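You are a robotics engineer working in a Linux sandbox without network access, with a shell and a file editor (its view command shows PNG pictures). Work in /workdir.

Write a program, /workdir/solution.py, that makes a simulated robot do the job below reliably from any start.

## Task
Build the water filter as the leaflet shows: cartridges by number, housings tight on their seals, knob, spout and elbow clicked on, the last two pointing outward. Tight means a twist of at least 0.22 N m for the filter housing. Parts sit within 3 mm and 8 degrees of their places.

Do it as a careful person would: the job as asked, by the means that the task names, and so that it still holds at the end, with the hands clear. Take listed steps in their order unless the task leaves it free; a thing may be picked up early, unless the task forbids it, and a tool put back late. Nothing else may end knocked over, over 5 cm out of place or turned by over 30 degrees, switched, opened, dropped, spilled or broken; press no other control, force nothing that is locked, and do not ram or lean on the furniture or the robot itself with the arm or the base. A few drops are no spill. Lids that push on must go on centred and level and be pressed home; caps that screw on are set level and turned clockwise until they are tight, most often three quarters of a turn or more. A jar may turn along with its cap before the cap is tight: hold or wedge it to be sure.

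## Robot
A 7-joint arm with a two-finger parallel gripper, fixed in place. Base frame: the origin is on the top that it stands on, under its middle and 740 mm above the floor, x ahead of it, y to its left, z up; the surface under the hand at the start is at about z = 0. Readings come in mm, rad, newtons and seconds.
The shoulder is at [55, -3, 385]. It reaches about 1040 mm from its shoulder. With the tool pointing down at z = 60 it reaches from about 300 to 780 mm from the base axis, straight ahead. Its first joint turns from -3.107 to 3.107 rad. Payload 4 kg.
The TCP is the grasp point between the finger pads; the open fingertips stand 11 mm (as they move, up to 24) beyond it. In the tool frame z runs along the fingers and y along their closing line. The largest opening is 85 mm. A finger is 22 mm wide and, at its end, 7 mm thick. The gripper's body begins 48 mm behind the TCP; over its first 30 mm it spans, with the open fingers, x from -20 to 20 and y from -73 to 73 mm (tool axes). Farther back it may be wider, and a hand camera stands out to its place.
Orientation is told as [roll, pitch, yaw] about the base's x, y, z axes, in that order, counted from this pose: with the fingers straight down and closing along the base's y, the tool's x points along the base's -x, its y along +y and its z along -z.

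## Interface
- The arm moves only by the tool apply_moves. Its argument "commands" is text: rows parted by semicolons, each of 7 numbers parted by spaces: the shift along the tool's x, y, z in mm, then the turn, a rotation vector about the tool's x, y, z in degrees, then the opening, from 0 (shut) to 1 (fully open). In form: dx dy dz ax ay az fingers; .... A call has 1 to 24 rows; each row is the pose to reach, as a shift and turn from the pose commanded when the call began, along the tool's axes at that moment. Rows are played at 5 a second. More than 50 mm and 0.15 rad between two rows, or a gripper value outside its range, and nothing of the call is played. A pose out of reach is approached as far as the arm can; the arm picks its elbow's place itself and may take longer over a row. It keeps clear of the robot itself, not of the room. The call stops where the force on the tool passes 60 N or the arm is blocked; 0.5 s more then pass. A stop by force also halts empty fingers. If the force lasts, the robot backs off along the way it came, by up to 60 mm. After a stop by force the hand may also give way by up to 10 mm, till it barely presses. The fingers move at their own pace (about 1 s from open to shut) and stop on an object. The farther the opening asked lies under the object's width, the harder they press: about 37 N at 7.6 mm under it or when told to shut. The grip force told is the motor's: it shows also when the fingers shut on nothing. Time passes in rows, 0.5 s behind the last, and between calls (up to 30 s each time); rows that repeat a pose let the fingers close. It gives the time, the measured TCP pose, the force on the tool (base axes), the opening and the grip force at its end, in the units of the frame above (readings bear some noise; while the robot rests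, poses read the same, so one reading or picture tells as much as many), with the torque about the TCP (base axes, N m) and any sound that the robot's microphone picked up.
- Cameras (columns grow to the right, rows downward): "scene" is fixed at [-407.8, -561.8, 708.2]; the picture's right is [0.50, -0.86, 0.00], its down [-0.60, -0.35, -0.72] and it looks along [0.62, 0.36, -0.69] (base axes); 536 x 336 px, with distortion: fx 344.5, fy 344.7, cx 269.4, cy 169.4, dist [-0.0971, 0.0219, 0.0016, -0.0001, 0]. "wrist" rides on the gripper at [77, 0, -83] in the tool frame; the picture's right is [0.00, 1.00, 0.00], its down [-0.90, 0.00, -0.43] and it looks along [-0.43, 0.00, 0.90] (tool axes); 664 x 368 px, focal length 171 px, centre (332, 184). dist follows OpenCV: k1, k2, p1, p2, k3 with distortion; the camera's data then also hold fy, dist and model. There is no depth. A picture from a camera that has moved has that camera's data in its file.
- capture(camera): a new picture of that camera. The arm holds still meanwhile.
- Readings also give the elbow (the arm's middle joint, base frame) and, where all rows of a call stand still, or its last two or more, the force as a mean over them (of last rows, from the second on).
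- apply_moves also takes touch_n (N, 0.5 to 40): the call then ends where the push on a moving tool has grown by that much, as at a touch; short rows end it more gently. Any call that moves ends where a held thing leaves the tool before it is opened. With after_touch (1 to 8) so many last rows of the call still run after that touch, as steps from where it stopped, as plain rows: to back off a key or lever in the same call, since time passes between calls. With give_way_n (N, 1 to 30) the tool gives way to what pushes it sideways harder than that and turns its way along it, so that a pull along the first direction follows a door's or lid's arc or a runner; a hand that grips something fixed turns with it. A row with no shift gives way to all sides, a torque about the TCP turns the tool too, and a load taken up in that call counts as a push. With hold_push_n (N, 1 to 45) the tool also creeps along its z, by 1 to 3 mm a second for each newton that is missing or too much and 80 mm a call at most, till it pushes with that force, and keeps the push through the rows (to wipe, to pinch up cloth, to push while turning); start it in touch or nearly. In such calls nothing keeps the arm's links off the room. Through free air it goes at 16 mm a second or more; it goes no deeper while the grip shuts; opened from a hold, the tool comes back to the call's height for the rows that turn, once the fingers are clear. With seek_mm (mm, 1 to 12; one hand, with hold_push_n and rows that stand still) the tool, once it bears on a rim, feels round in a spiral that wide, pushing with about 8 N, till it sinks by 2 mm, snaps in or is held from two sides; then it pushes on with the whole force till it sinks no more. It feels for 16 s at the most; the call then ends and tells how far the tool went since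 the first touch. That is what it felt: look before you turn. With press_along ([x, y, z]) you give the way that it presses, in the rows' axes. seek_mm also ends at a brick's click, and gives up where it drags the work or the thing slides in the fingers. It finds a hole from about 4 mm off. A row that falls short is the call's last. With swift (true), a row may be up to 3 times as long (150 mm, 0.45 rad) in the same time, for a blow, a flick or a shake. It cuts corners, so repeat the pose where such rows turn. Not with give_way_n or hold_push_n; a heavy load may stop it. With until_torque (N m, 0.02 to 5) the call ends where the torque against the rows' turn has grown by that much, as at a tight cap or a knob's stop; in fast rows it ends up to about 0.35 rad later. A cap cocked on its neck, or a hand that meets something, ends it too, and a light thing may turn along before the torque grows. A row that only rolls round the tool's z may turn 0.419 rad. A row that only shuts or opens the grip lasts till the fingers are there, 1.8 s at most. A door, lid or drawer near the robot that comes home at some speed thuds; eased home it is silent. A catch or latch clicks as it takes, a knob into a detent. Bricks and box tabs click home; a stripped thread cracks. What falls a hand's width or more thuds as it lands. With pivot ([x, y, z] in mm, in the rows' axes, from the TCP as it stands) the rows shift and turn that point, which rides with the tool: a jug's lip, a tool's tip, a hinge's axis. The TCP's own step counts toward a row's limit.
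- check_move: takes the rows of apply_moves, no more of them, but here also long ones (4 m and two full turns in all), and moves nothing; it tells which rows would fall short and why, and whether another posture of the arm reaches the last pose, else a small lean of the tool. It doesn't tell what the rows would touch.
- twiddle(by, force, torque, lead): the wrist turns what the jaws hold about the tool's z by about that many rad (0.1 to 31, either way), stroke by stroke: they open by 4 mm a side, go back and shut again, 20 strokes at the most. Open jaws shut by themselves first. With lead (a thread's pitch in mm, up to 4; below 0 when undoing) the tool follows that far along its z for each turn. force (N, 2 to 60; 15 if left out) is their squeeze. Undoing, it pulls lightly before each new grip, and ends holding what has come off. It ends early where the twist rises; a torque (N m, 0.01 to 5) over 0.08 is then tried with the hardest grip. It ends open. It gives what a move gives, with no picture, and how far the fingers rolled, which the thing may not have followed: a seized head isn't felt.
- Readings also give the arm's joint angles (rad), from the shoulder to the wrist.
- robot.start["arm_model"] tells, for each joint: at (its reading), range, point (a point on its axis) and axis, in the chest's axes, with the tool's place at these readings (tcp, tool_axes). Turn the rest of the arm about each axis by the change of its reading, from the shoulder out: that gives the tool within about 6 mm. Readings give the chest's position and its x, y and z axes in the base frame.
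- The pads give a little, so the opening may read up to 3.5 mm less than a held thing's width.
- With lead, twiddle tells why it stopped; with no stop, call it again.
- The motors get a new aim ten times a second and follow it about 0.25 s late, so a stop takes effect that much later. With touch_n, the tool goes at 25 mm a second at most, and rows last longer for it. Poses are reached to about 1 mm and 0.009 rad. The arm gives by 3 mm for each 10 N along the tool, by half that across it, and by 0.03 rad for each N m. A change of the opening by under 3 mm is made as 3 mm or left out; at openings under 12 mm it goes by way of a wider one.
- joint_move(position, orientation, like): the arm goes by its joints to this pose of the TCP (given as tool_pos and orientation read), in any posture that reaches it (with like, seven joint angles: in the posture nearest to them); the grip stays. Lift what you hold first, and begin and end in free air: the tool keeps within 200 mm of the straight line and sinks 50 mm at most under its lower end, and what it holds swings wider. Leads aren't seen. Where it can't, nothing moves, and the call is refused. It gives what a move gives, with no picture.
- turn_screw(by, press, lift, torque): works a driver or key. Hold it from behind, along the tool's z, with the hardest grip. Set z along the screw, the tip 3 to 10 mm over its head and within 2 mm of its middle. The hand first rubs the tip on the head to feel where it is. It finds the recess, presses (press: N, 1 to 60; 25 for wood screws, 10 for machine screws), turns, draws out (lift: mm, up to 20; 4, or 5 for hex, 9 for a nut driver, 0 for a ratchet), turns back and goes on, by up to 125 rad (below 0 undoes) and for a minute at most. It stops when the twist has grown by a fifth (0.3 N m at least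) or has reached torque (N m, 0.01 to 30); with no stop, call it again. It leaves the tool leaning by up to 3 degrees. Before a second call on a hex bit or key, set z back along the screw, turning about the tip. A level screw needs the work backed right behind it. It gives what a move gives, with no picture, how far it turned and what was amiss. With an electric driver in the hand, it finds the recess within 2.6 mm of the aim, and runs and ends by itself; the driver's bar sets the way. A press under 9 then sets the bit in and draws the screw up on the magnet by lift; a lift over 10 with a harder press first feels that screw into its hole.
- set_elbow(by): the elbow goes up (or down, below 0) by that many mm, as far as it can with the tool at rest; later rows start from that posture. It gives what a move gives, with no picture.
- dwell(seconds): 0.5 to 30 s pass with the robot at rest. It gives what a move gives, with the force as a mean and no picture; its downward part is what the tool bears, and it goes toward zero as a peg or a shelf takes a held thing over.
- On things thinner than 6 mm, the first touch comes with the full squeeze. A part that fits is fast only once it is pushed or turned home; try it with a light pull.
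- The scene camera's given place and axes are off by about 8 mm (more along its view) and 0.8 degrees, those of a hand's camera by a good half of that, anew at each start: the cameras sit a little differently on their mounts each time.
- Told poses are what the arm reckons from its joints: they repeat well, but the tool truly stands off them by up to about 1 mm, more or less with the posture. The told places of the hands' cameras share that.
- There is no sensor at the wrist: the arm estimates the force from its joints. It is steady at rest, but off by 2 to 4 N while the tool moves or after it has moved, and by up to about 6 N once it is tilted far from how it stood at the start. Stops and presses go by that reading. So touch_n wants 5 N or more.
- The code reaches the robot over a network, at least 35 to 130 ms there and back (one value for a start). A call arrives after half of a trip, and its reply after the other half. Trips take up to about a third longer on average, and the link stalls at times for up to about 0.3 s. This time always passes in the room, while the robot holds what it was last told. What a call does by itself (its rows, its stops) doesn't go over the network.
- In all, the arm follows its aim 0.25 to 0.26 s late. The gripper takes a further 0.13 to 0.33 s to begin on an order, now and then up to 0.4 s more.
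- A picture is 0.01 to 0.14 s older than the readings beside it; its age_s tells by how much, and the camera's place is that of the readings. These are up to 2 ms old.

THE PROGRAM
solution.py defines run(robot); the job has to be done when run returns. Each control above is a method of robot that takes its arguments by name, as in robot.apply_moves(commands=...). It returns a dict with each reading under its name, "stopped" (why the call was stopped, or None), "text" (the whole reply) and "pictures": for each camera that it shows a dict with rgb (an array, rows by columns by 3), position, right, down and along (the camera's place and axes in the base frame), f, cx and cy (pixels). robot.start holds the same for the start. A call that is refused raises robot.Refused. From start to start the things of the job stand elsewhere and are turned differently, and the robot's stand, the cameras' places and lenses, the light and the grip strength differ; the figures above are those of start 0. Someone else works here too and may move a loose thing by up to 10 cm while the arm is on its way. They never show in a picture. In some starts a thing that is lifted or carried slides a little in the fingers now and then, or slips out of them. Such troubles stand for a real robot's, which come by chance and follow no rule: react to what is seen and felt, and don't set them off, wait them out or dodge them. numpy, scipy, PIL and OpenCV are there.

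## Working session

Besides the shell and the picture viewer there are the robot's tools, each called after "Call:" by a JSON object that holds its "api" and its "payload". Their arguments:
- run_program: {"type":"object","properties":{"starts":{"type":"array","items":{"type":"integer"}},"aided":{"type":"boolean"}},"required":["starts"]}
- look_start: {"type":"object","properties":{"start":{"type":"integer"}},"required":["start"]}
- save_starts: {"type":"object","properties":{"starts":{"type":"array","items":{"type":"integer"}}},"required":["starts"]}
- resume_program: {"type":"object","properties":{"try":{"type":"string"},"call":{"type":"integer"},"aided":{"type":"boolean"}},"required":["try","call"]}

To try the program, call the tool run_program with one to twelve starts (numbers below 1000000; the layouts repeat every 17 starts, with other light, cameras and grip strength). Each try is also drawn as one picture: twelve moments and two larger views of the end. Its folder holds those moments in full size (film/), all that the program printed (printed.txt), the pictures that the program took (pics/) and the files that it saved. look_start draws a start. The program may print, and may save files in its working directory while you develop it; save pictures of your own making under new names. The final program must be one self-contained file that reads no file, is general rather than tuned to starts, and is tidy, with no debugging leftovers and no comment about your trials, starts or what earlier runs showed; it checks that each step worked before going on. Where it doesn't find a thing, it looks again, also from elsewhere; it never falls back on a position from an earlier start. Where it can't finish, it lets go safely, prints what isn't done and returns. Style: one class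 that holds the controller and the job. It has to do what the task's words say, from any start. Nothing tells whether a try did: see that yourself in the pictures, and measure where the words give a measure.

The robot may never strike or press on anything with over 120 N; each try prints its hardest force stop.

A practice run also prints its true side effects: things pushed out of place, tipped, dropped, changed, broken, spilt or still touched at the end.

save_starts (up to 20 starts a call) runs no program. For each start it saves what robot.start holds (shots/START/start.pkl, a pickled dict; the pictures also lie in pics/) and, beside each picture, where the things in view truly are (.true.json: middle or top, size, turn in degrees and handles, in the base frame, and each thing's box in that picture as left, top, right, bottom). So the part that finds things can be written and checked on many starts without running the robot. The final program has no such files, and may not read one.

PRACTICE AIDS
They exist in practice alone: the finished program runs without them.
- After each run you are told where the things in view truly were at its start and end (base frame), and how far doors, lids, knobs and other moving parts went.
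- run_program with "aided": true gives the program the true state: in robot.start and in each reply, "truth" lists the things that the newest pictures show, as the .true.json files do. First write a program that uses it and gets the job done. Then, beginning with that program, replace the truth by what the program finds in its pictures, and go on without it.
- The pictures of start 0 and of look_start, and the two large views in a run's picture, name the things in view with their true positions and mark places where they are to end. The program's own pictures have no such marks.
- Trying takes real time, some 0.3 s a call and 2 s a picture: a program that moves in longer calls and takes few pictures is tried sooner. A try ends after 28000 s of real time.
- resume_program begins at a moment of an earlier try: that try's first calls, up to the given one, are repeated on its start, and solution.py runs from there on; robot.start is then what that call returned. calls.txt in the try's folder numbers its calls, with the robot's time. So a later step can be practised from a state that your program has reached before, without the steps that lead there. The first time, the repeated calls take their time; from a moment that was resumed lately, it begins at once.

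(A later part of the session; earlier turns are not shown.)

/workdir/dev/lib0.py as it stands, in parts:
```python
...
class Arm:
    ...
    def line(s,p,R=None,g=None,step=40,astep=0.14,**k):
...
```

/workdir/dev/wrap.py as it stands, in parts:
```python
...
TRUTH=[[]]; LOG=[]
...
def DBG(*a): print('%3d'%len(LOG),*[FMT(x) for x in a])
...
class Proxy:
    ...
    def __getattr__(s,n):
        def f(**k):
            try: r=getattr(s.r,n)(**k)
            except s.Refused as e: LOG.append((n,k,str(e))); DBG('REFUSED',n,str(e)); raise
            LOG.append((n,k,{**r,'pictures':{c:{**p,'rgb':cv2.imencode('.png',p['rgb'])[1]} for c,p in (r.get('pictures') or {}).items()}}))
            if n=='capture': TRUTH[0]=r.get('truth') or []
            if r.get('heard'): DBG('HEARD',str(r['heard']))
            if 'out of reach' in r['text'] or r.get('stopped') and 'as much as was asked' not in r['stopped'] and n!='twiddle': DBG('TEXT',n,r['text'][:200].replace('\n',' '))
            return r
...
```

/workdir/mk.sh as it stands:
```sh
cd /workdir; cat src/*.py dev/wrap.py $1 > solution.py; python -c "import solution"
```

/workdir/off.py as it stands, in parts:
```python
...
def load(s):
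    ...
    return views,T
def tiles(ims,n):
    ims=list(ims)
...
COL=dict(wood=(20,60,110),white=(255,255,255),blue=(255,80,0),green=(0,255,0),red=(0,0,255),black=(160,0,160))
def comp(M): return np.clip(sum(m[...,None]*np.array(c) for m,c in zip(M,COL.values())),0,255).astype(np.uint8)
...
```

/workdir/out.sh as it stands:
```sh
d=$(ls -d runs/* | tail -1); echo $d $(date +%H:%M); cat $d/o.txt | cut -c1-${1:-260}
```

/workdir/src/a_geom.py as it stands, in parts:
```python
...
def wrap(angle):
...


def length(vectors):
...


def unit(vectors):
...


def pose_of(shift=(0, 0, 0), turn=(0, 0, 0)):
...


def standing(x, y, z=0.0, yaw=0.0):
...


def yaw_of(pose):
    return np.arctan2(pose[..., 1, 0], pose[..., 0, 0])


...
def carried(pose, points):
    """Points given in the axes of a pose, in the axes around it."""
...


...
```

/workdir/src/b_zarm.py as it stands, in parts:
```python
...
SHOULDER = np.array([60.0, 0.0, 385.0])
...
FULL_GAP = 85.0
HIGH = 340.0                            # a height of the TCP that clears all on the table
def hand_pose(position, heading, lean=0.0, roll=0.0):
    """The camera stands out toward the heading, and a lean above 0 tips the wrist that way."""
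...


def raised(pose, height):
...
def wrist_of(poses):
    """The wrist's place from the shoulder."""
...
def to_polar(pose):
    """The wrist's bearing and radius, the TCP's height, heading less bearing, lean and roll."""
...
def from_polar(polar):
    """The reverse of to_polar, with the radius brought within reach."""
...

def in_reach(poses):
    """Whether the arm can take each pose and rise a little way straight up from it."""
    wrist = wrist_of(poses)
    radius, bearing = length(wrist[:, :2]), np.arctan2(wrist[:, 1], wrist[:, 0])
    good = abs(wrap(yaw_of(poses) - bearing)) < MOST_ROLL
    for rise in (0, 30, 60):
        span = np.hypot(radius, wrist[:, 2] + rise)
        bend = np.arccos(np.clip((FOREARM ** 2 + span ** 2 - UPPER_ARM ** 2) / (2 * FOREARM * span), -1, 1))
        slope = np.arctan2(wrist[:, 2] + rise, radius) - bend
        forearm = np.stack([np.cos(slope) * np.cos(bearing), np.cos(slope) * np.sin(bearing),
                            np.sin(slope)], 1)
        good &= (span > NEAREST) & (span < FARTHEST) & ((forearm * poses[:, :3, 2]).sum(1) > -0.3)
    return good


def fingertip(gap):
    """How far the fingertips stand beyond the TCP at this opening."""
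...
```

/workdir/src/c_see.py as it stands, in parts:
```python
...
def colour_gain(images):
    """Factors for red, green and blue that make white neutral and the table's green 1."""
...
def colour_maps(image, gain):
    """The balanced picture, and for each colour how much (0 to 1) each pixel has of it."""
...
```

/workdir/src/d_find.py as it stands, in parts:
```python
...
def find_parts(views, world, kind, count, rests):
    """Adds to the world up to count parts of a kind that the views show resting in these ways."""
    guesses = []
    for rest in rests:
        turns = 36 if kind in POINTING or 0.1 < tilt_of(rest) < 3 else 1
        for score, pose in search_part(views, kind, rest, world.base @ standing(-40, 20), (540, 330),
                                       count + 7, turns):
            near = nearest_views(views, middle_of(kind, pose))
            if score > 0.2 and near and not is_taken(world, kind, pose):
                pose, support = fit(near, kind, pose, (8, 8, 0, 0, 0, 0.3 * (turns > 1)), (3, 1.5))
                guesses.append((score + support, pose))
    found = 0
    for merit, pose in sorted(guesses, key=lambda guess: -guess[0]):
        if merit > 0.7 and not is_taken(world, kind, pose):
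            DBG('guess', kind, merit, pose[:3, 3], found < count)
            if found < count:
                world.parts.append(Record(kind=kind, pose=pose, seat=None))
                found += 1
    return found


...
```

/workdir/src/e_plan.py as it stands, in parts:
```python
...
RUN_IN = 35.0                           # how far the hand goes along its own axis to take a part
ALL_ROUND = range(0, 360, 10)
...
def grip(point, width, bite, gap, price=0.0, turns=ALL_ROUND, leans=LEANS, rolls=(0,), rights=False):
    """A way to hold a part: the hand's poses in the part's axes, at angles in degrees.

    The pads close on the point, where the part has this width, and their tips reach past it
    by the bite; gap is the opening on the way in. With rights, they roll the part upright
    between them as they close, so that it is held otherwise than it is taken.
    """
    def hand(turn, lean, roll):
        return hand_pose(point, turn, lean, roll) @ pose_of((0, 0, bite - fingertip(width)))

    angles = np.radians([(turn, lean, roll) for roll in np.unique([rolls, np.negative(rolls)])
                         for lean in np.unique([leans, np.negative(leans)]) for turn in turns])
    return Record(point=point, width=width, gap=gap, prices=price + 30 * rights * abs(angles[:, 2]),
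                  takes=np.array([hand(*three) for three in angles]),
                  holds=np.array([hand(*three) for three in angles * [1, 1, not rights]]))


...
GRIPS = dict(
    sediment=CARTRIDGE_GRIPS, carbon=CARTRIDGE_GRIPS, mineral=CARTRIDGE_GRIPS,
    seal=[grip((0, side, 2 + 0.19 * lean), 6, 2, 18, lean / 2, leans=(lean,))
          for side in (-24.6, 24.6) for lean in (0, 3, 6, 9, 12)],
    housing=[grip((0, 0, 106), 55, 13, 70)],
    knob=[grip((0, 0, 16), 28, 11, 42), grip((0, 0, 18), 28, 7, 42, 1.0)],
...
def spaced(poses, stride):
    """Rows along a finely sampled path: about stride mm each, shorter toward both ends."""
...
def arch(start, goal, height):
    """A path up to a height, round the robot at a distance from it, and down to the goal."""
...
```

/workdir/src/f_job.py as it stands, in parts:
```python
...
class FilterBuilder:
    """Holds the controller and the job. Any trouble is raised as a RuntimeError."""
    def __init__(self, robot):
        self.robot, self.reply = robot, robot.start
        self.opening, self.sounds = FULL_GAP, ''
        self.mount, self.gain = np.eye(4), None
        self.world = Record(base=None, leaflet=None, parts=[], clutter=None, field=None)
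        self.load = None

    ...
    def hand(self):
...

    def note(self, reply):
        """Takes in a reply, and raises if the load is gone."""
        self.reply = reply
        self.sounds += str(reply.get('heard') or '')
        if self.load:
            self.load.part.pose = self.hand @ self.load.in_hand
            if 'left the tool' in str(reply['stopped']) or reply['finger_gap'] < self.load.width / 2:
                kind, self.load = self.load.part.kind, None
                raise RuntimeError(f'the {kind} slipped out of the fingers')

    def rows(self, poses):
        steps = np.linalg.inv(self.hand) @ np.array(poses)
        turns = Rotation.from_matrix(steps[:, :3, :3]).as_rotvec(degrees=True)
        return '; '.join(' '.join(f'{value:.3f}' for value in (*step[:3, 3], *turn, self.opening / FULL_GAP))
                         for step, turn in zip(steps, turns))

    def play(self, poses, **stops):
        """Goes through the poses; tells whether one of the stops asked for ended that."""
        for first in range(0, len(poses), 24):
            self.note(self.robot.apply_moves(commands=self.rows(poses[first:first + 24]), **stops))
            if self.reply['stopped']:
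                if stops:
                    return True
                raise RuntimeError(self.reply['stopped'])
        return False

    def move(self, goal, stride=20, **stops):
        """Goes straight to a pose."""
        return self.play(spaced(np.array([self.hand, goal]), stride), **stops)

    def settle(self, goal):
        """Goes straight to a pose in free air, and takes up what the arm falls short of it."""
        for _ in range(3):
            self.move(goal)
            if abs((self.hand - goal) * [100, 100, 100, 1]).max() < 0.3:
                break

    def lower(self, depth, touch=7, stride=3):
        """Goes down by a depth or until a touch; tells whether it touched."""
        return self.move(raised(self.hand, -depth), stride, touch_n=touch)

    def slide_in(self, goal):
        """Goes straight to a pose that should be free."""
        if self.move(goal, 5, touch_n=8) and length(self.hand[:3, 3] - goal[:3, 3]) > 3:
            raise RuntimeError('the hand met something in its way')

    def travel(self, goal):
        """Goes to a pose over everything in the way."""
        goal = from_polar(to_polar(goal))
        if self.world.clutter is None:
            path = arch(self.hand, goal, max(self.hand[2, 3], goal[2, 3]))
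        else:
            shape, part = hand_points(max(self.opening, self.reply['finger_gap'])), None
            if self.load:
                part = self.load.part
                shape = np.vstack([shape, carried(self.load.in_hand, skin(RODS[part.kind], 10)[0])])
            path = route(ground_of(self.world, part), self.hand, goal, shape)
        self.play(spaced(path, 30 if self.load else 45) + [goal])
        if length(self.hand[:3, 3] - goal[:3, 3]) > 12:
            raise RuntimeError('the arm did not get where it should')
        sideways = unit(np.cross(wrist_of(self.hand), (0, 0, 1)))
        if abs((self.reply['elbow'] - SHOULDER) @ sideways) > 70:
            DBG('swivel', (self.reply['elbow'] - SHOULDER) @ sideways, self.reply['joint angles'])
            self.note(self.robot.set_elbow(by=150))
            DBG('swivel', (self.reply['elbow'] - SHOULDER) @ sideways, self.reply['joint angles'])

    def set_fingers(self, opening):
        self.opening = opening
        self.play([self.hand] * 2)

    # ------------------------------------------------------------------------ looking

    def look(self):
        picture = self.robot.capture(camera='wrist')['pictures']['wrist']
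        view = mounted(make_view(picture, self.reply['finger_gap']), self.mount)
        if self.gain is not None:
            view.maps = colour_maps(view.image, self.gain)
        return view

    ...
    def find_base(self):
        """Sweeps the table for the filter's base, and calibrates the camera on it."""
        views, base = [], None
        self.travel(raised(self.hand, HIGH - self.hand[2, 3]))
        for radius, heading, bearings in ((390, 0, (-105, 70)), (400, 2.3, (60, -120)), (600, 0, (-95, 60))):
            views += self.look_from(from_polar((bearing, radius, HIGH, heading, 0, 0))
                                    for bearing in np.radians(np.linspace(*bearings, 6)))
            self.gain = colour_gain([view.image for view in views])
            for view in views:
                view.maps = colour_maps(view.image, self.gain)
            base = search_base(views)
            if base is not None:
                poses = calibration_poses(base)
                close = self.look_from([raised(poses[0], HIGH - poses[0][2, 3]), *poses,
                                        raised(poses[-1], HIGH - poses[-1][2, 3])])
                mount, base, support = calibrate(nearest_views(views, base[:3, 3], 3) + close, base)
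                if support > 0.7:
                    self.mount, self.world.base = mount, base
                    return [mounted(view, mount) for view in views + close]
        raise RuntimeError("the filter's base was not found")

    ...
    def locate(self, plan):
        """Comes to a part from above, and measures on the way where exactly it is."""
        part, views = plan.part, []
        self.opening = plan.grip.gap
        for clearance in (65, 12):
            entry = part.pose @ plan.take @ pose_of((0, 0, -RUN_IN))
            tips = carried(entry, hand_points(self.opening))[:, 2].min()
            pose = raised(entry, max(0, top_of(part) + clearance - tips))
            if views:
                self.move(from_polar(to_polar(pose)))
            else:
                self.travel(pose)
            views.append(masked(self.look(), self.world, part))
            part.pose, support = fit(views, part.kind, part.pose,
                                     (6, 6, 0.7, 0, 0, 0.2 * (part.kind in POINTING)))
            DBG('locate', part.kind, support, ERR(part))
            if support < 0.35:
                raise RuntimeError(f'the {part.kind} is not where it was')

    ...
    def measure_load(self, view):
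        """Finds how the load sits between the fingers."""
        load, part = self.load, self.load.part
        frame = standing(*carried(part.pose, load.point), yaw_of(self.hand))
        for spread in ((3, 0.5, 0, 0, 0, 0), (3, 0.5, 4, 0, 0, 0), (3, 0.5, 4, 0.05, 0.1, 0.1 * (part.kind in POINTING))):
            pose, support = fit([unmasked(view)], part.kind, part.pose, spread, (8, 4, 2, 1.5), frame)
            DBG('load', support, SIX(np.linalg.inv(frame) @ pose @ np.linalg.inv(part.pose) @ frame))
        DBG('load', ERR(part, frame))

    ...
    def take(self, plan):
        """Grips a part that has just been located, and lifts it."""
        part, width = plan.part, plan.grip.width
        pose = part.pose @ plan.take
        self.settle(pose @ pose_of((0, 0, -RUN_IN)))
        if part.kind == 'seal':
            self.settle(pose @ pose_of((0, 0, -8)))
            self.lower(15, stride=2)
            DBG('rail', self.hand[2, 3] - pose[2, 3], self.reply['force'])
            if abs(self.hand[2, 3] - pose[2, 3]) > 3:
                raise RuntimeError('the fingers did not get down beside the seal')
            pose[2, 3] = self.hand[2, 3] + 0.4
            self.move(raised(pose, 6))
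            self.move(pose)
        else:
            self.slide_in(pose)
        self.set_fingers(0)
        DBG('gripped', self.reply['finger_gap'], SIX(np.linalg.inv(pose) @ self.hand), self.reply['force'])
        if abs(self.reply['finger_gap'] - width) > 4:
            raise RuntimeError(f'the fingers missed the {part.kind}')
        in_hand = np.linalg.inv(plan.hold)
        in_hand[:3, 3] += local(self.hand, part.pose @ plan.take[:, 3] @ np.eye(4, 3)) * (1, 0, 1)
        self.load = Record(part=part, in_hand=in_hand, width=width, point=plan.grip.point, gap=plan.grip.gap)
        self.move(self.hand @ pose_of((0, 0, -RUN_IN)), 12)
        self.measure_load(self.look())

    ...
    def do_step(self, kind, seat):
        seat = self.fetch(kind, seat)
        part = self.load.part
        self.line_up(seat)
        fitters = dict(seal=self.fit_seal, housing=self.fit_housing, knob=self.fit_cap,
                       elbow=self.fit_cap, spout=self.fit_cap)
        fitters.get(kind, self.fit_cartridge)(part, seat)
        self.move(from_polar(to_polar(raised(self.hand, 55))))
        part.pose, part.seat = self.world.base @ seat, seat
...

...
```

```bash
cd /workdir && cat >> off.py <<'E'
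def getlog(d=None):
    d=d or sorted(glob.glob('/workdir/runs/*'))[-1]
    if not d.startswith('/'): d=sorted(glob.glob('/workdir/runs/*'+d))[-1]
    return pickle.load(open(d+'/log.pkl','rb'))
def meas(r):
    T=pose_of(r['tool_pos']); T[:3,:3]=Rotation.from_euler('xyz',r['orientation']).as_matrix()*[-1,1,-1]; return T
def SIX(T): return np.r_[T[:3,3],Rotation.from_matrix(T[:3,:3]).as_rotvec(degrees=True)]
E
cat > t13.py <<'E'
exec(open('off.py').read())
S,L=getlog(); aim=meas(S)
for i,(n,k,r) in enumerate(L[:125]):
    if n=='capture': continue
    if n=='apply_moves':
        rows=k['commands'].split(';'); v=np.array(rows[-1].split(),float); aim=aim@pose_of(v[:3],np.radians(v[3:6]))
    if r['stopped']: aim=meas(r)
    if 44<i<68 or 76<i<106: print(i,n[:5],len(rows),v[:3].round(1),(meas(r)-aim)[:3,3].round(1),SIX(np.linalg.inv(aim)@meas(r))[3:].round(1),'STOP' if r['stopped'] else '')
E
python t13.py
```

```text
45 apply 23 [-323.1  -76.9  -62.7] [-0.7 -0.1 -0.3] [-0.1 -0.3 -0.1] 
47 apply 7 [-85.7 159.5 -18.3] [ 0.3 -0.  -0.6] [-0.1 -0.  -0.1] 
48 set_e 7 [-85.7 159.5 -18.3] [-0.1 -0.1 -0.4] [-0.1 -0.  -0.1] 
50 apply 7 [170.4  37.6  34.8] [-0.2  0.5  0. ] [-0.2 -0.1  0. ] 
52 apply 7 [145.1  96.8  29.7] [-0.7  0.9 -0.5] [ 0.  -0.1  0. ] 
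53 set_e 7 [145.1  96.8  29.7] [-0.5  0.8 -0.5] [-0.1 -0.   0. ] 
55 apply 9 [228.5 -34.8  46.5] [-0.6 -0.1 -1. ] [ 0.2 -0.2 -0. ] 
57 apply 24 [-254.1 -267.6  -49.4] [ 0.2  0.2 -0.3] [ 0.2 -0.1  0.1] 
58 apply 20 [-135.3  203.   217.1] [ 0.3  0.  -0.2] [-0.1  0.1  0.2] 
59 set_e 20 [-135.3  203.   217.1] [ 0.3 -0.1 -0.2] [-0.1  0.1  0.2] 
61 apply 4 [-2.9  0.8 35.4] [ 0.  -0.6 -0.9] [ 0.2 -0.   0.3] 
63 apply 4 [ 0.3 -0.4 26.4] [ 0.2  0.1 -0.8] [ 0.   0.2 -0.2] 
64 apply 2 [0.3 0.6 0.1] [ 0.3 -0.3 -0.3] [ 0.3  0.1 -0. ] 
65 apply 2 [-0.3 -0.2  0.5] [ 0.4 -0.7  0.1] [-0.2 -0.   0.1] 
66 apply 10 [ 0.  -0.1 15. ] [0. 0. 0.] [0. 0. 0.] STOP
67 apply 2 [-0. -0.  2.] [-0.1  0.1  1.9] [ 0.  -0.1 -0. ] 
77 apply 3 [-0.6 -0.  -7.9] [-0.4 -0.7 -0.1] [-0.  -0.2  0.2] 
78 apply 20 [-0.  0.  0.] [-0.3 -0.7 -0.2] [-0.  -0.2  0.2] 
80 apply 3 [-0.4 -0.4  7.1] [-0.3 -0.3 -0.5] [-0.1 -0.3 -0. ] 
81 apply 2 [ 0. -0.  0.] [-0.3 -0.3 -0.5] [-0.1 -0.3 -0. ] 
82 apply 4 [  0.2   0.4 -29.3] [ 0.2 -0.3 -0.2] [-0.1 -0.5 -0.2] 
83 apply 6 [-89.7  -0.5 -38.9] [-0.3 -0.4  0.2] [-0.3 -0.1 -0.5] 
85 apply 4 [-0.1  0.6 34.4] [-0.3 -0.5 -0.1] [-0.2 -0.1 -0.2] 
87 apply 4 [ 0.2  0.2 26.8] [-0.5 -0.4 -0. ] [-0.1 -0.1  0.1] 
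88 apply 2 [ 0.2 -0.   0.1] [-0.6 -0.2 -0. ] [-0.  -0.1 -0.2] 
89 apply 2 [ 0.2  0.1 -0. ] [-0.7 -0.1 -0. ] [ 0.1 -0.1 -0.4] 
90 apply 10 [ 0.  0. 15.] [0. 0. 0.] [-0. -0. -0.] STOP
91 apply 3 [ 0.5  0.3 -4.5] [ 0.5 -1.  -0.2] [-0.2 -0.3  0.3] 
92 apply 2 [-1.1 -0.3 -0.2] [ 0.5 -0.2  0.4] [-0.4 -0.1  0.1] 
93 apply 2 [0.7 0.5 0.6] [ 0.5 -0.8 -0.4] [-0.3 -0.3  0.3] 
94 apply 3 [-0.5 -0.4  5.2] [ 0.6 -0.3  1.3] [-0.5 -0.2  0.1] 
95 apply 2 [-0.  0.  0.] [ 1.1 -0.1  1.5] [-0.4 -0.1  0.1] 
96 apply 3 [ 0.1  1.  -6.1] [ 0.4 -0.4  0. ] [-0.5  0.   0.4] 
97 apply 20 [-0.  0.  0.] [ 0.2 -0.4 -0.3] [-0.6  0.   0.4] 
99 apply 3 [ 0.3 -0.9  5.2] [ 0.2 -0.2  0.4] [-0.3 -0.2  0.2] 
100 apply 2 [0. 0. 0.] [ 0.  -0.4  0.2] [-0.3 -0.2  0.2] 
101 apply 4 [  0.   -0.2 -28.5] [ 0.1 -0.7  0.6] [-0.3 -0.   0.1] 
102 apply 8 [181.4  -0.7 -40.3] [-0.3 -1.4 -0.8] [-0.5  0.1 -0. ] 
104 apply 4 [-2.1  1.3 33.3] [-0.3 -1.4 -0.3] [-0.3 -0.2  0.4] 
```

```bash
cd /workdir && python - <<'E'
s=open('src/f_job.py').read()
s=s.replace("        self.opening, self.sounds = FULL_GAP, ''\n","        self.aim, self.opening, self.sounds = self.hand, FULL_GAP, ''\n")
s=s.replace("steps = np.linalg.inv(self.hand) @","steps = np.linalg.inv(self.aim) @")
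a=s.index("    def play("); b=s.index("    def slide_in")
s=s[:a]+'''    def play(self, poses, **stops):
        """Goes through the poses; tells whether one of the stops asked for ended that."""
        for first in range(0, len(poses), 24):
            batch = poses[first:first + 24]
            self.note(self.robot.apply_moves(commands=self.rows(batch), **stops), batch[-1])
            if self.reply['stopped']:
                if stops:
                    return True
                raise RuntimeError(self.reply['stopped'])
        return False

    def move(self, goal, stride=20, **stops):
        """Goes straight to a pose; after a touch the aim stays on that line."""
        start = self.aim
        stopped = self.play(spaced(np.array([start, goal]), stride), **stops)
        if stopped and "row's line" in self.reply['stopped']:
            way = (goal - start)[:3, 3]
            self.aim = between(start, goal, (self.hand - start)[:3, 3] @ way / (way @ way + 1e-9))
        return stopped

    def rise(self, height):
        self.move(within_reach(raised(self.aim, height)))

    def lower(self, depth, touch=7, stride=3):
        """Goes down by a depth or until a touch; tells whether it touched."""
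        return self.move(raised(self.aim, -depth), stride, touch_n=touch)

'''+s[b:]
s=s.replace('''    def note(self, reply):
        """Takes in a reply, and raises if the load is gone."""
        self.reply = reply
''','''    def note(self, reply, aim=None):
        """Takes in the reply to a call that was to end at an aim; raises if the load is gone."""
        self.reply = reply
        arrived = aim is not None and not reply['stopped'] and 'out of reach' not in reply['text']
        self.aim = aim if arrived else self.hand
''')
s=s.replace("arch(self.hand, goal, max(self.hand[2, 3], goal[2, 3]))","arch(self.aim, goal, max(self.aim[2, 3], goal[2, 3]))").replace("part), self.hand, goal, shape)","part), self.aim, goal, shape)")
a=s.index("        sideways = unit"); b=s.index("    # ------------------------------------------------------------------------ looking")
s=s[:a]+'''        self.aim = between(self.aim, self.hand, 0.25)
        if abs((self.reply['elbow'] - SHOULDER) @ unit(np.cross(wrist_of(goal), (0, 0, 1)))) > 130:
            self.note({**self.robot.set_elbow(by=150), 'stopped': None}, self.aim)

    def set_fingers(self, opening):
        self.opening = opening
        self.play([self.aim] * 2)

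'''+s[b:]
s=s.replace("from_polar(to_polar(goal))","within_reach(goal)").replace("from_polar(to_polar(pose))","within_reach(pose)").replace("self.move(from_polar(to_polar(raised(self.hand, 55))))","self.rise(55)")
s=s.replace("self.settle(","self.move(")
import re
s=re.sub(r"self\.move\(raised\(self\.hand, (\d+)\)\)",r"self.rise(\1)",s)
s=s.replace("raised(self.hand, HIGH - self.hand[2, 3])","raised(self.aim, HIGH - self.aim[2, 3])").replace("self.move(self.hand @ pose_of((0, 0, -RUN_IN)), 12)","self.move(self.aim @ pose_of((0, 0, -RUN_IN)), 12)")
s=s.replace('''            pose[2, 3] = self.hand[2, 3] + 0.4
            self.move(raised(pose, 6))
            self.move(pose)
''','').replace("self.set_fingers(0)\n        DBG('gripped'","self.set_fingers(4.2 if part.kind == 'seal' else 0)\n        DBG('gripped'")
s=s.replace("        self.move(raised(pose, 12))\n","").replace("            self.rise(8)\n","")
open('src/f_job.py','w').write(s)
s=open('src/a_geom.py').read()
s=s.replace("def yaw_of",'''def between(start, goal, share):
    step = np.linalg.inv(start) @ goal
    return start @ pose_of(share * step[:3, 3], share * Rotation.from_matrix(step[:3, :3]).as_rotvec())


def yaw_of''')
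open('src/a_geom.py','w').write(s)
s=open('src/b_zarm.py').read()
s=s.replace("def in_reach",'''def within_reach(pose):
    return from_polar(to_polar(pose))


def in_reach''')
open('src/b_zarm.py','w').write(s)
s=open('src/d_find.py').read()
s=s.replace("            DBG('guess', kind, merit, pose[:3, 3], found < count)\n","            if merit < 1 or found >= count: DBG('guess', kind, merit, pose[:3, 3], found < count)\n")
open('src/d_find.py','w').write(s)
s=open('dev/wrap.py').read()
s=s.replace("n!='twiddle'","n not in('twiddle','set_elbow')").replace("r['text'][:200]","r['text'][-200:]")
open('dev/wrap.py','w').write(s)
E
./mk.sh
```

```text
(no output)
```

Call:
{"api": "run_program", "payload": {"starts": [1], "aided": true}}

```text
start 1: the program ran to its end; ended at 537 s after 233 calls; force stops 0; side effects: wp knob is still touched; picture: runs/017_start1/film.png
truly, at the start (base frame, mm): water filter base middle [436.0, -77.0, 34.0], turned -49.0 degrees; housing seal middle [473.0, 58.0, 19.0], turned -46.0 degrees; sediment cartridge middle [328.0, 183.0, 50.0], turned -75.0 degrees; housing seal middle [535.0, -7.0, 19.0], turned -46.0 degrees; carbon cartridge middle [238.0, 28.0, 50.0], turned 37.0 degrees; housing seal middle [598.0, -72.0, 19.0], turned -46.0 degrees; mineral cartridge middle [402.0, 153.0, 50.0], turned 132.0 degrees; filter housing middle [441.0, -307.0, 58.0], turned -142.0 degrees; filter housing middle [653.0, -259.0, 58.0], turned -44.0 degrees; filter housing middle [742.0, -153.0, 58.0], turned -17.0 degrees; gooseneck spout middle [529.0, -436.0, 65.0], turned -152.0 degrees; inlet elbow middle [154.0, 224.0, 18.0], turned 155.0 degrees; flow knob middle [371.0, 231.0, 13.0], turned -34.0 degrees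; seal rest middle [535.0, -7.0, 8.0], turned -46.0 degrees; leaflet middle [667.0, 147.0, 133.0], turned -45.0 degrees
truly, at the end (base frame, mm): water filter base middle [436.0, -77.0, 34.0], turned -49.0 degrees; sediment cartridge middle [385.0, -8.0, 92.0], turned -85.0 degrees; carbon cartridge middle [442.0, -71.0, 92.0], turned 7.0 degrees; housing seal middle [601.0, -66.0, 19.0], turned -56.0 degrees; mineral cartridge middle [498.0, -135.0, 92.0], turned 92.0 degrees; filter housing middle [386.0, -8.0, 105.0], turned -99.0 degrees; filter housing middle [499.0, -135.0, 105.0], turned -32.0 degrees; filter housing middle [442.0, -71.0, 105.0], turned -26.0 degrees; gooseneck spout middle [529.0, -436.0, 65.0], turned -152.0 degrees; inlet elbow middle [154.0, 224.0, 18.0], turned 155.0 degrees; flow knob middle [512.0, -205.0, 85.0], turned -154.0 degrees; seal rest middle [533.0, -10.0, 8.0], turned -47.0 degrees; leaflet middle [667.0, 147.0, 133.0], turned -45.0 degrees
```

```bash
cd /workdir && ./out.sh 200
```

```text
runs/017_start1 05:27
 13 base 0.78 [0.01 0.89]
 24 TEXT set_elbow 42, 0.602, 2.129] elbow: [266.1, -119.9, 732.1] out of reach, approached as far as the arm can: row 1 chest position: [-0.0, 0.0, 384.8] chest axes: [[1.0, 0.0, 0.0], [0.0, 1.0, 0.0
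 27 [2.45 -3.24 -10] [0.36 -0.08 0.17] 0.95 0.09
 51 leaflet 0.77
 51 guess housing 0.81 [654.6 -259.6 0] 0
 51 guess elbow 0.73 [550.8 -424.3 0] 0
 51 plan seal 0 [0 24.6 2] [-0.1 560.1 40.7 -0.05 0 0] 1
 54 locate seal 0.86 true [1.4 -0.6 0.4] tilt 0
 56 locate seal 0.82 true [1.1 -0.5 0.3] tilt 0
 59 rail -0.19 [-0.4 0.4 1]
 60 gripped 3.2 [0.1 0.9 0.1 0.1 0 0.1] [0.5 1.3 -2.9]
 62 load 0.04 [-2.7 -2.8 0 -0 0 0]
 62 load 0.06 [-0.8 -1 9.9 -0 0 0]
 62 load 0.04 [-0.8 -2.6 3.8 1 1.7 0]
 62 load true [6 10.1 -34.8] tilt 0
 64 load 0 [0 -0 0 -0 -0 0]
 64 load 0 [0 -0 0 -0 -0 0]
 64 load 0 [0 -0 0 -0 -0 0]
 64 load true [86.7 66.7 -71.2] tilt 0
 64 base 1 [-0.03 0.3 0.16]
 70 check 0 [0 0 0 0 0 0] true [84.7 68.5 -25.7] tilt 0
 70 plan seal 0 [0 24.6 2] [0.02 494.8 40.7 -0.17 0 0] 1
 72 locate seal 0.91 true [1 0.4 0.4] tilt 0
 74 locate seal 0.78 true [0.5 0.3 0.3] tilt 0
 77 rail -0.32 [0.1 0.4 -0.9]
 78 gripped 4.8 [0.4 0.1 0.1 -0.1 -0 0.1] [0.4 0.1 -0.7]
 80 load 0.04 [-6 -0.4 0 0 0 0]
 80 load 0.04 [-5.4 -0 2.5 0 0 0]
 80 load 0.04 [-2.8 -0 4.6 -0 -0.2 0]
 80 load true [7.9 9.9 -34.8] tilt 0
 82 load 0 [0 -0 0 0 0 0]
 82 load 0 [0 -0 0 0 0 0]
 82 load 0 [0 -0 0 0 0 0]
 82 load true [88.8 86.8 -70.7] tilt 0
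 82 base 1 [-0.4 0.01 -0]
 88 check 0 [0 0 0 0 0 -0] true [100.8 71.9 -25.7] tilt 0
 88 plan seal 0.02 [0 24.6 2] [0.17 438.6 40.7 -0.32 0 0] 1
 90 locate seal 0.97 true [1.2 -0.4 0.4] tilt 0
 92 locate seal 0.8 true [0.9 -0.2 0.4] tilt 0
 95 rail 0.02 [-0.8 0.2 0.2]
 96 gripped 3.6 [-0.1 0.7 0.1 -0.1 -0.1 0.1] [0 1 -1.2]
 98 load 0.02 [-6.5 -0.2 0 0 0 0]
 98 load 0.05 [1.6 -3.5 -1.9 0 0 0]
 98 load 0.06 [-0.1 -2.7 0.3 0.4 1.1 -0]
 98 load true [3.2 6.4 -34.5] tilt 0
100 load 0 [0 0 0 0 -0 -0]
100 load 0 [0 0 0 0 -0 -0]
100 load 0 [0 0 0 0 -0 -0]
100 load true [78.8 95.2 -70.4] tilt 0
100 base 0.89 [0.13 -0.02 0]
106 check 0 [0 0 0 0 0 0] true [105.1 65.3 -25.7] tilt 0
106 plan sediment 0.02 [0 0 86] [0.6 324.7 90.5 -0.4 0 0] 1
108 locate sediment 0.8 true [-0.4 -0.5 0] tilt 0
110 locate sediment 0.76 true [-0.7 -0.8 -0.7] tilt 0
113 gripped 34.8 [0.1 -0.2 -0.3 -0.2 0.1 0.2] [0.8 0.5 -0.3]
115 load 0.58 [-0.9 -0 -0 0 0 -0]
115 load 0.58 [-4.1 0 -3.5 0 0 -0]
115 load 0.5 [-30.7 0.6 -22.7 0.1 -15 0]
115 load true [-1.5 -0.4 0.2] tilt 0
117 load 0.29 [-1.1 -0.4 0 0 0 0]
117 load 0.3 [-1 -0.4 0 0 0 0]
117 load 0.39 [-17.1 0.6 -11.8 -0 -9.1 -0]
117 load true [-0.6 -0.4 -0] tilt 0
117 base 1 [-0.05 0.32 -0.06]
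119 down 42.6 [0.8 0.4 -0.2]
122 check 0.37 [0.4 -0.9 18.2 -6.3 3.2 -0] true [-1.1 -0.7 -0.1] tilt 0
122 plan carbon 6.39 [0 0 86] [0.23 275.4 90.3 0.14 0.31 -0] 1
124 locate carbon 0.92 true [1.7 -0 2] tilt 0
126 locate carbon 0.91 true [1.5 -0 0.9] tilt 0
129 gripped 34.8 [0.4 -0.2 -0.2 0.1 0 0] [1.1 0.8 -1.3]
131 load 0.44 [-0.9 -0.2 -0 0 0 -0]
131 load 0.28 [-11.7 0.1 -15.3 0 0 -0]
131 load 0.62 [13.9 -0.4 -2.8 0.2 11.3 -0]
131 load true [1.5 -0.5 1.3] tilt 0
133 load 0.42 [-1.1 -0.2 0 0 -0 0]
133 load 0.4 [-13 -0 -15.9 0 -0 0]
133 load 0.56 [14.2 -0.4 -2.3 0.2 11.4 0]
133 load true [1.3 -0.1 0.5] tilt 0
133 base 1 [0.26 0.01 0.01]
135 down 41.3 [-1.1 0.6 -1.4]
138 check 0.71 [-1.8 -5.8 0.6 -4.5 1.6 0] true [-0.4 -0.8 -0.1] tilt 0
138 plan mineral 0 [0 0 86] [0.42 374.8 90.5 -0.05 0 0] 1
140 locate mineral 0.89 true [-0.4 -0.9 0.1] tilt 0
142 locate mineral 0.92 true [-0.2 -0.8 0.3] tilt 0
145 gripped 34.8 [0.2 -0.1 -0.1 -0 0.1 0] [0.5 1.4 -0.7]
147 load 0.83 [-0.4 0.3 0 -0 0 -0]
147 load 0.87 [-2.3 0.3 -2.1 -0 0 -0]
147 load 0.78 [5.7 0.2 4.5 -0.1 3.4 0]
147 load true [-0.3 -0.5 0.2] tilt 0
149 load 0.78 [-0.8 0.2 -0 -0 -0 -0]
149 load 0.84 [-3.2 0.2 -2.3 -0 -0 -0]
149 load 0.74 [1 0.2 1.3 0 1.6 -0]
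149 load true [-0.5 0.4 0.8] tilt 0
149 base 0.9 [0.02 -0.23 0.03]
151 down 41.9 [-0.7 0.5 -0.4]
154 check 0.81 [-0.4 -2.6 1.4 -2.5 0.3 -0] true [-0.5 -0.1 -0.1] tilt 0
154 plan housing 0 [0 0 106] [-0.68 490.5 113.4 0.01 0 0] 1
156 locate housing 0.72 true [-0.1 0.2 0.4] tilt 0
158 locate housing 0.7 true [-0.1 0.2 0.2] tilt 0
161 gripped 55.7 [0.7 -0.1 -0.2 0.1 -0.2 0.1] [1.1 1 -0.9]
163 load 0.68 [-0 0.1 0 -0 -0 -0]
163 load 0.69 [0.6 0.2 0.7 -0 -0 -0]
163 load 0.69 [2.5 0.1 1.8 0.1 1.1 -0]
163 load true [0.7 -0.4 -0.2] tilt 0
165 load 0.67 [-0.3 0.3 0 -0 0 -0]
165 load 0.66 [1 0.2 1.6 -0 0 -0]
165 load 0.66 [2.7 0.4 2.5 -0.1 0.9 -0]
165 load true [0.7 -0 -0.2] tilt 0
165 base 1 [0.22 -0.01 -0.04]
168 load 0.66 [0.2 0 0 -0 0 -0]
168 load 0.67 [1 -0 0.9 -0 0 -0]
168 load 0.64 [2.7 0.1 1.9 -0 1 0]
168 load true [0.6 0.3 -0.1] tilt 0
168 base 1 [0.2 -0.18 0.04]
170 down 53.1 [-1.8 0.8 -0.7]
174 twiddle 12.3 6 -5.04 the twist at the wrist rose to the torque asked for [-0.08 -0.07 -0.07] [-0.8 0.7 -1.8]
176 check 0.68 [-0.3 0.1 2.8 0.8 -0.5 0] true [-0.3 -0.2 0.4] tilt 0
176 plan housing 0.01 [0 0 106] [-0.22 699.9 113.4 0.07 0 0] 1
178 locate housing 0.82 true [-0.4 0.4 0.5] tilt 0
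180 locate housing 0.8 true [-0.9 0.3 -1.2] tilt 0
183 gripped 55.3 [-0.1 0.9 -0.2 0 0 0.2] [0.8 2 0.1]
185 load 0.66 [-0.6 0.1 0 0 0 -0]
185 load 0.66 [-0.4 0.1 0.2 0 0 -0]
185 load 0.68 [1 -0.2 1.1 0.4 0.8 0]
185 load true [-1.2 -0.2 -1.1] tilt 0
187 load 0.62 [0.2 0 -0 0 0 0]
187 load 0.65 [2.5 -0 2.7 0 0 0]
187 load 0.69 [2.7 -0 2.4 0.3 0.7 -0]
187 load true [-0.7 -0.5 -1] tilt 0
187 base 0.82 [-0.37 0.35 -0.01]
190 load 0.57 [-0.2 0 -0 -0 0 0]
190 load 0.57 [-0.2 0 0 -0 0 0]
190 load 0.59 [2.2 -0.1 1.6 0.5 1.3 0]
190 load true [-0.3 0.6 -1.1] tilt 0
190 base 0.99 [-0.02 -0.36 0.04]
192 down 54.2 [1.5 0.4 -1.3]
196 twiddle 12.4 6 -5.67 the twist at the wrist rose to the torque asked for [0.06 -0.08 -0.09] [-0.7 -0.6 -1.1]
198 check 0.62 [-0.3 -0.2 2.6 0.8 0.1 -0] true [-0.4 0.1 0.3] tilt 0
198 plan housing 0 [0 0 106] [-0.41 648.4 113.4 -0.08 0 0] 1
200 locate housing 0.75 true [0.4 0.4 0.5] tilt 0
202 locate housing 0.73 true [0.4 0.2 0.3] tilt 0
205 gripped 55.7 [0.3 0.2 -0.6 -0.1 -0 0.2] [0.3 1.2 1.5]
207 load 0.72 [-0.6 0.2 0 -0 -0 -0]
207 load 0.72 [0 0.2 0.8 -0 -0 -0]
207 load 0.72 [1.6 -0.1 1.7 0.3 0.9 -0]
207 load true [-0.5 -0.4 -0.3] tilt 0
209 load 0.62 [-0.6 0.4 0 0 -0 0]
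209 load 0.67 [1.9 0.2 3 0 -0 0]
209 load 0.64 [3.3 0 3.3 0.3 1.3 -0]
209 load true [0.4 0.3 0.5] tilt 0
209 base 0.89 [0.22 0.13 0]
212 load 0.56 [-0.5 0.6 0 -0 0 0]
212 load 0.57 [0.1 0.5 0.7 -0 0 0]
212 load 0.56 [2.2 0.2 2 0.4 1.1 0]
212 load true [-0.4 0.3 -0.3] tilt 0
212 base 0.87 [-0.25 -0.04 0.01]
214 down 52.7 [0.3 -0.4 -0.9]
218 twiddle 12.4 6 -5.48 the twist at the wrist rose to the torque asked for [-0.01 0.14 -0.09] [0.6 0.3 -1.7]
220 check 0.68 [-0.1 -0.2 2.5 0.7 -0.2 0] true [0.2 -0.3 0.3] tilt 0
220 plan knob 3.66 [0 0 16] [0.66 420.3 28.9 0.24 0.1 0] 1
223 locate knob 0.96 true [-0.1 0.5 0] tilt 0
225 locate knob 0.99 true [0.1 0.6 0.5] tilt 0
228 gripped 27.6 [-0.8 -0.7 -0.6 0.1 -0.1 -0.2] [0.2 0 -1.3]
230 load 0.91 [-0.3 0.3 -0 -0 0 -0]
230 load 0.89 [-1.2 0.3 -1 -0 0 -0]
230 load 0.91 [-1.1 0.2 -0.9 0.1 0.7 0]
230 load true [0.7 -0.5 0.5] tilt 0
233 load 0.88 [-1 0.3 -0 -0 -0 0]
233 load 0.88 [-1.2 0.3 -0.2 -0 -0 0]
233 load 0.9 [-1.3 0.3 -0.3 -0 -0.9 0]
233 load true [1.1 -0.4 0.7] tilt 0
233 base 0.35 [-0.39 -0.22 0.01]
Traceback (most recent call last):
  File "solution.py", line 1263, in run
    try: _run(Proxy(robot))
         ~~~~^^^^^^^^^^^^^^
  File "solution.py", line 1230, in run
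    FilterBuilder(robot).build()
    ~~~~~~~~~~~~~~~~~~~~~~~~~~^^
  File "solution.py", line 1225, in build
    self.do_step(kind, seat)
    ~~~~~~~~~~~~^^^^^^^^^^^^
  File "solution.py", line 1212, in do_step
    self.line_up(seat)
    ~~~~~~~~~~~~^^^^^^
  File "solution.py", line 1155, in line_up
    self.measure_base(view, seat)
    ~~~~~~~~~~~~~~~~~^^^^^^^^^^^^
  File "solution.py", line 1073, in measure_base
    raise RuntimeError('the base is not where it was')
RuntimeError: the base is not where it was

END calls 233 cpu 28 time 537.3
```

```bash
cd /workdir && cat >> off.py <<'E'
def pic(L,i):
    p=dict(L[i-1][2]['pictures']['wrist']); p['rgb']=cv2.imdecode(p['rgb'],1); return p
def show(specs,box=(232,100,432,300),z=2,n=3,g=1):
    ims=[]
    for L,i in specs:
        im=cv2.resize(pic(L,i)['rgb'][box[1]:box[3],box[0]:box[2],::-1],None,fx=z,fy=z,interpolation=cv2.INTER_CUBIC); im=(255*(im/255.)**g).astype(np.uint8); cv2.putText(im,str(i),(3,14),0,.5,(0,255,255)); ims.append(im)
    cv2.imwrite('/workdir/v/a.png',tiles(ims,n))
E
python - <<'E'
exec(open('/workdir/off.py').read())
S,L=getlog(); S,M=getlog('016_start1')
show([(L,62),(L,80),(M,251)],(252,130,412,290),2.5,g=.7)
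for i in range(56,61): print(L[i][1]['commands'][-60:],L[i][2]['tool_pos'],L[i][2]['orientation'],L[i][2]['finger_gap'],L[i][2]['time_s'])
for i in range(242,249): print(M[i][1]['commands'][-60:],M[i][2]['tool_pos'],M[i][2]['orientation'],M[i][2]['finger_gap'],M[i][2]['time_s'])
print([t for t in L[55][2]['truth'] if 'seal' in t['name']])
E
```

```text
00 -0.000 0.212; 0.284 0.038 -0.081 -0.000 0.000 0.000 0.212 [615.1, -56.2, 76.4] [-0.004, 0.0, 2.995] 17.7 104.6
 -0.000 0.212; 0.000 -0.000 27.000 0.000 -0.000 -0.000 0.212 [615.4, -55.9, 49.0] [-0.004, 0.0, 2.993] 17.7 106.0
 -0.000 0.212; 0.000 -0.000 15.000 0.000 -0.000 -0.000 0.212 [614.4, -56.2, 40.7] [-0.002, 0.0, 2.993] 17.7 108.2
0 -0.000 0.049; 0.000 -0.000 0.000 0.000 -0.000 -0.000 0.049 [615.3, -56.0, 40.8] [-0.002, 0.0, 2.993] 3.2 109.6
-0.000 0.049; 0.000 -0.000 -35.000 0.000 -0.000 -0.000 0.049 [615.1, -55.8, 76.0] [-0.002, 0.0, 2.995] 3.2 111.1
0 -0.000 0.212; 0.030 0.015 15.000 0.000 -0.000 -0.000 0.212 [533.4, -28.5, 40.6] [0.002, 0.002, 3.121] 18.1 347.6
 -0.046 0.212; 0.100 -0.268 -6.400 0.115 -0.115 -0.061 0.212 [533.5, -27.8, 47.0] [0.003, 0.004, 3.121] 18.1 348.8
15 -0.031 0.212; 0.002 0.421 0.001 0.172 -0.229 -0.062 0.212 [533.8, -28.1, 46.3] [-0.002, -0.003, 3.122] 18.1 349.8
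 -0.002 0.212; -0.306 0.125 -0.699 -0.115 0.172 -0.004 0.212 [532.9, -29.2, 47.7] [-0.002, -0.002, 3.122] 18.1 350.8
6 -0.003 0.212; 0.587 -0.977 6.701 -0.115 0.115 -0.004 0.212 [533.6, -28.1, 40.9] [-0.002, -0.002, 3.122] 18.1 352.0
.000 0.000 0.053; 0.000 0.000 0.000 0.000 -0.000 0.000 0.053 [533.6, -28.0, 41.0] [-0.004, 0.007, 3.123] 6.5 353.3
1 0.041 0.053; -0.047 0.191 -8.001 -0.229 -0.401 0.054 0.053 [533.7, -27.8, 49.0] [0.007, -0.002, 3.122] 6.5 354.5
[{'name': 'housing seal', 'centre': [473.0, 58.0, 19.0], 'size': [55.0, 55.0, 5.0], 'yaw': -46.0, 'tilt': 0, 'foot_top_z': [16.0, 21.0]}, {'name': 'housing seal', 'centre': [535.0, -7.0, 19.0], 'size': [55.0, 55.0, 5.0], 'yaw': -46.0, 'tilt': 0, 'foot_top_z': [16.0, 21.0]}, {'name': 'housing seal', 'centre': [598.0, -72.0, 19.0], 'size': [55.0, 55.0, 5.0], 'yaw': -46.0, 'tilt': 0, 'foot_top_z': [16.0, 21.0]}, {'name': 'seal rest', 'centre': [535.0, -7.0, 8.0], 'size': [250.0, 44.0, 16.0], 'yaw': -46.0, 'tilt': 0, 'foot_top_z': [0.0, 16.0]}]
```

View /workdir/v/a.png

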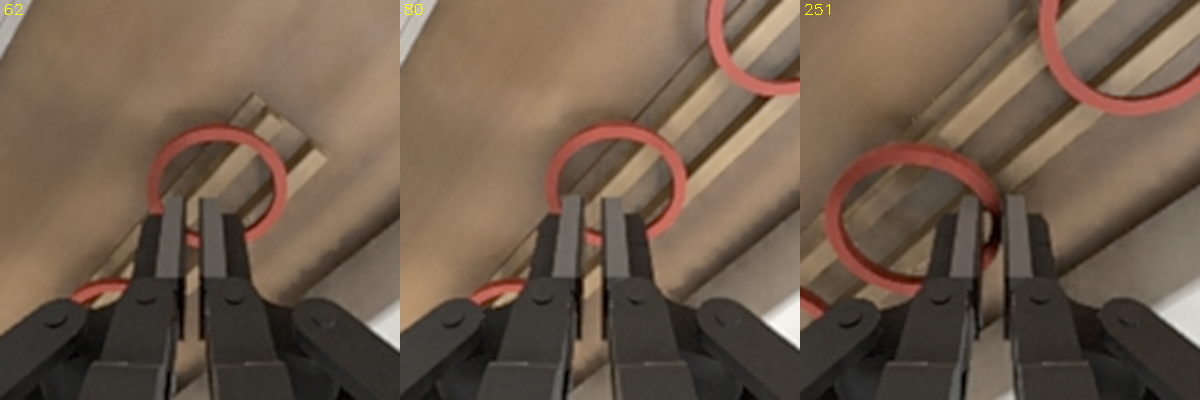

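```bash
cd /workdir && cat > dev/x1.py <<'E'
def build(self):
    _d=globals()['DBG']; globals()['DBG']=lambda *a:0
    homes=np.array([[473.,58,16],[535,-7,16],[598,-72,16]]); ry=np.radians(-46); n=0
    def tr(h): self.look(); return min([t for t in TRUTH[0] if t['name']=='housing seal'],key=lambda t:length(t['centre']-h))
    self.opening=18; self.travel(hand_pose((535,-7,340),0))
    for side in (5,0):
      for ang in (-30,-15,-7,0,7,15,22,30,37,45,52,60,75,90):
        home=homes[n%3]; n+=1; g=GRIPS['seal'][side]; h=ry+np.radians(ang)
        self.travel(raised(standing(*home,h)@g.takes[0],40)); t=tr(home)
        pose=standing(*t['centre'][:2],16,h)@g.takes[0]
        self.move(raised(pose,8)); self.lower(15,stride=2); z=self.hand[2,3]
        self.set_fingers(4.2); g1=self.reply['finger_gap'],self.reply['finger_force']
        self.move(raised(pose,8)); u=tr(home)
        _d('side',g.point[1],'ang',ang,'rel',np.degrees(h)-t['yaw'],z,g1,(np.subtract(u['centre'],t['centre']))@standing(0,0,0,h)[:3,:3],u['yaw']-t['yaw'],u['tilt'])
        if g1[0]>5.5: self.move(raised(standing(*home,h)@g.takes[0],1))
        self.set_fingers(18); self.rise(30)
FilterBuilder.build=build
E
./mk.sh dev/x1.py
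```

```text
(no output)
```

Call:
{"api": "run_program", "payload": {"starts": [1], "aided": true}}

```text
start 1: the program ran to its end; ended at 356 s after 282 calls; force stops 0; side effects: none; picture: runs/018_start1/film.png
truly, at the start (base frame, mm): water filter base middle [436.0, -77.0, 34.0], turned -49.0 degrees; housing seal middle [473.0, 58.0, 19.0], turned -46.0 degrees; sediment cartridge middle [328.0, 183.0, 50.0], turned -75.0 degrees; housing seal middle [535.0, -7.0, 19.0], turned -46.0 degrees; carbon cartridge middle [238.0, 28.0, 50.0], turned 37.0 degrees; housing seal middle [598.0, -72.0, 19.0], turned -46.0 degrees; mineral cartridge middle [402.0, 153.0, 50.0], turned 132.0 degrees; filter housing middle [441.0, -307.0, 58.0], turned -142.0 degrees; filter housing middle [653.0, -259.0, 58.0], turned -44.0 degrees; filter housing middle [742.0, -153.0, 58.0], turned -17.0 degrees; gooseneck spout middle [529.0, -436.0, 65.0], turned -152.0 degrees; inlet elbow middle [154.0, 224.0, 18.0], turned 155.0 degrees; flow knob middle [371.0, 231.0, 13.0], turned -34.0 degrees; seal rest middle [535.0, -7.0, 8.0], turned -46.0 degrees; leaflet middle [667.0, 147.0, 133.0], turned -45.0 degrees
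truly, at the end (base frame, mm): water filter base middle [436.0, -77.0, 34.0], turned -49.0 degrees; housing seal middle [473.0, 58.0, 19.0], turned -42.0 degrees; sediment cartridge middle [328.0, 183.0, 50.0], turned -75.0 degrees; housing seal middle [535.0, -8.0, 19.0], turned -38.0 degrees; carbon cartridge middle [238.0, 28.0, 50.0], turned 37.0 degrees; housing seal middle [598.0, -73.0, 19.0], turned -45.0 degrees; mineral cartridge middle [402.0, 153.0, 50.0], turned 132.0 degrees; filter housing middle [441.0, -307.0, 58.0], turned -142.0 degrees; filter housing middle [653.0, -259.0, 58.0], turned -44.0 degrees; filter housing middle [742.0, -153.0, 58.0], turned -17.0 degrees; gooseneck spout middle [529.0, -436.0, 65.0], turned -152.0 degrees; inlet elbow middle [154.0, 224.0, 18.0], turned 155.0 degrees; flow knob middle [371.0, 231.0, 13.0], turned -34.0 degrees; seal rest middle [540.0, -6.0, 8.0], turned -46.0 degrees; leaflet middle [667.0, 147.0, 133.0], turned -45.0 degrees
```

```bash
cd /workdir && ./out.sh 200
```

```text
runs/018_start1 05:32
  9 side 24.6 ang -30 rel -30 40.8 [6.5 7.2] [0 0 7] 1 1
 19 side 24.6 ang -15 rel -15 40.7 [6.5 6.5] [0 0 8] 0 1
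 29 side 24.6 ang -7 rel -7 40.6 [6.5 6.4] [-0.6 -0.8 8] -1 2
 39 side 24.6 ang 0 rel -1 40.8 [6.5 6.4] [0 0 8] 0 1
 49 side 24.6 ang 7 rel 6 40.6 [6.5 7.6] [0.63 -0.78 8] 2 1
 59 side 24.6 ang 15 rel 16 40.9 [6.5 6.6] [-0.34 -1.37 7] -2 1
 69 side 24.6 ang 22 rel 21 40.6 [6.1 6.9] [0 0 8] -1 1
 79 side 24.6 ang 30 rel 27 40.8 [6.5 6.7] [0.96 0.28 7] 1 0
 89 side 24.6 ang 37 rel 41 40.7 [6.5 7] [-0.99 -0.16 7] 0 1
 99 side 24.6 ang 45 rel 45 40.8 [6.1 6.9] [0 0 7] 0 0
109 side 24.6 ang 52 rel 48 40.7 [6.5 9.2] [0 0 7] 0 0
119 side 24.6 ang 60 rel 64 40.9 [6.5 8.2] [-0.97 0.24 7] -2 0
129 side 24.6 ang 75 rel 75 40.7 [6.5 7.5] [0 0 8] 0 0
139 side 24.6 ang 90 rel 86 40.9 [6.5 6.6] [-1.41 -0.02 8] 0 3
149 side -24.6 ang -30 rel -24 40.8 [6.5 8] [0 0 8] 2 5
159 side -24.6 ang -15 rel -15 40.6 [6.5 7.6] [0 0 9] 0 1
169 side -24.6 ang -7 rel -11 40.7 [6.5 7.2] [-0.6 -0.8 8] 2 1
179 side -24.6 ang 0 rel 4 40.9 [6.5 5.7] [-0.72 0.69 7] 1 0
189 side -24.6 ang 7 rel 6 40.6 [6.5 6.6] [-0.78 -0.63 8] 0 1
199 side -24.6 ang 15 rel 9 40.9 [6.5 7.7] [0 0 8] 0 1
209 side -24.6 ang 22 rel 25 40.9 [6.5 6.4] [0 0 7] 2 2
219 side -24.6 ang 30 rel 29 40.9 [6.5 7.5] [-0.96 -0.28 8] 2 2
229 side -24.6 ang 37 rel 31 40.8 [6.5 8.2] [0 0 8] 1 1
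239 side -24.6 ang 45 rel 46 40.8 [6.1 5.9] [0 0 8] 1 3
249 side -24.6 ang 52 rel 49 40.7 [6.5 7.8] [-0.99 0.1 8] 1 3
259 side -24.6 ang 60 rel 53 40.9 [6.5 7.3] [-0.97 0.24 8] 1 1
269 side -24.6 ang 75 rel 75 40.9 [6.5 7.1] [-0.87 0.48 8] 1 2
279 side -24.6 ang 90 rel 86 40.7 [6.5 7.1] [0 0 7] 0 0
END calls 282 cpu 2 time 355.8
```

```bash
cd /workdir && python - <<'E'
s=open('src/e_plan.py').read()
s=s.replace('''        return hand_pose(point, turn, lean, roll) @ pose_of((0, 0, bite - fingertip(width)))
''','''        place = carried(standing(0, 0, 0, turn), point) if turns is ALL_ROUND else point
        return hand_pose(place, turn, lean, roll) @ pose_of((0, 0, bite - fingertip(width)))
''')
s=s.replace("return Record(point=point, width=width, gap=gap, prices","return Record(point=point, depth=fingertip(width) - bite, width=width, gap=gap, prices")
open('src/e_plan.py','w').write(s)
s=open('src/f_job.py').read()
s=s.replace("point=plan.grip.point,","depth=plan.grip.depth,").replace("carried(part.pose, load.point)","carried(self.hand, (0, 0, load.depth))")
open('src/f_job.py','w').write(s)
exec(open('/workdir/off.py').read())
S,L=getlog('017_start1')
g=colour_gain([pic(L,i)['rgb'] for i in (3,5,7,9,11,13)]); ims=[]
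for i in (233,117):
    im=pic(L,i)['rgb']; M=colour_maps(im,g); ims+=[im[:,:,::-1],comp([M[k] for k in COL])]
cv2.imwrite('v/a.png',tiles(ims,2))
E
```

```text
(no output)
```

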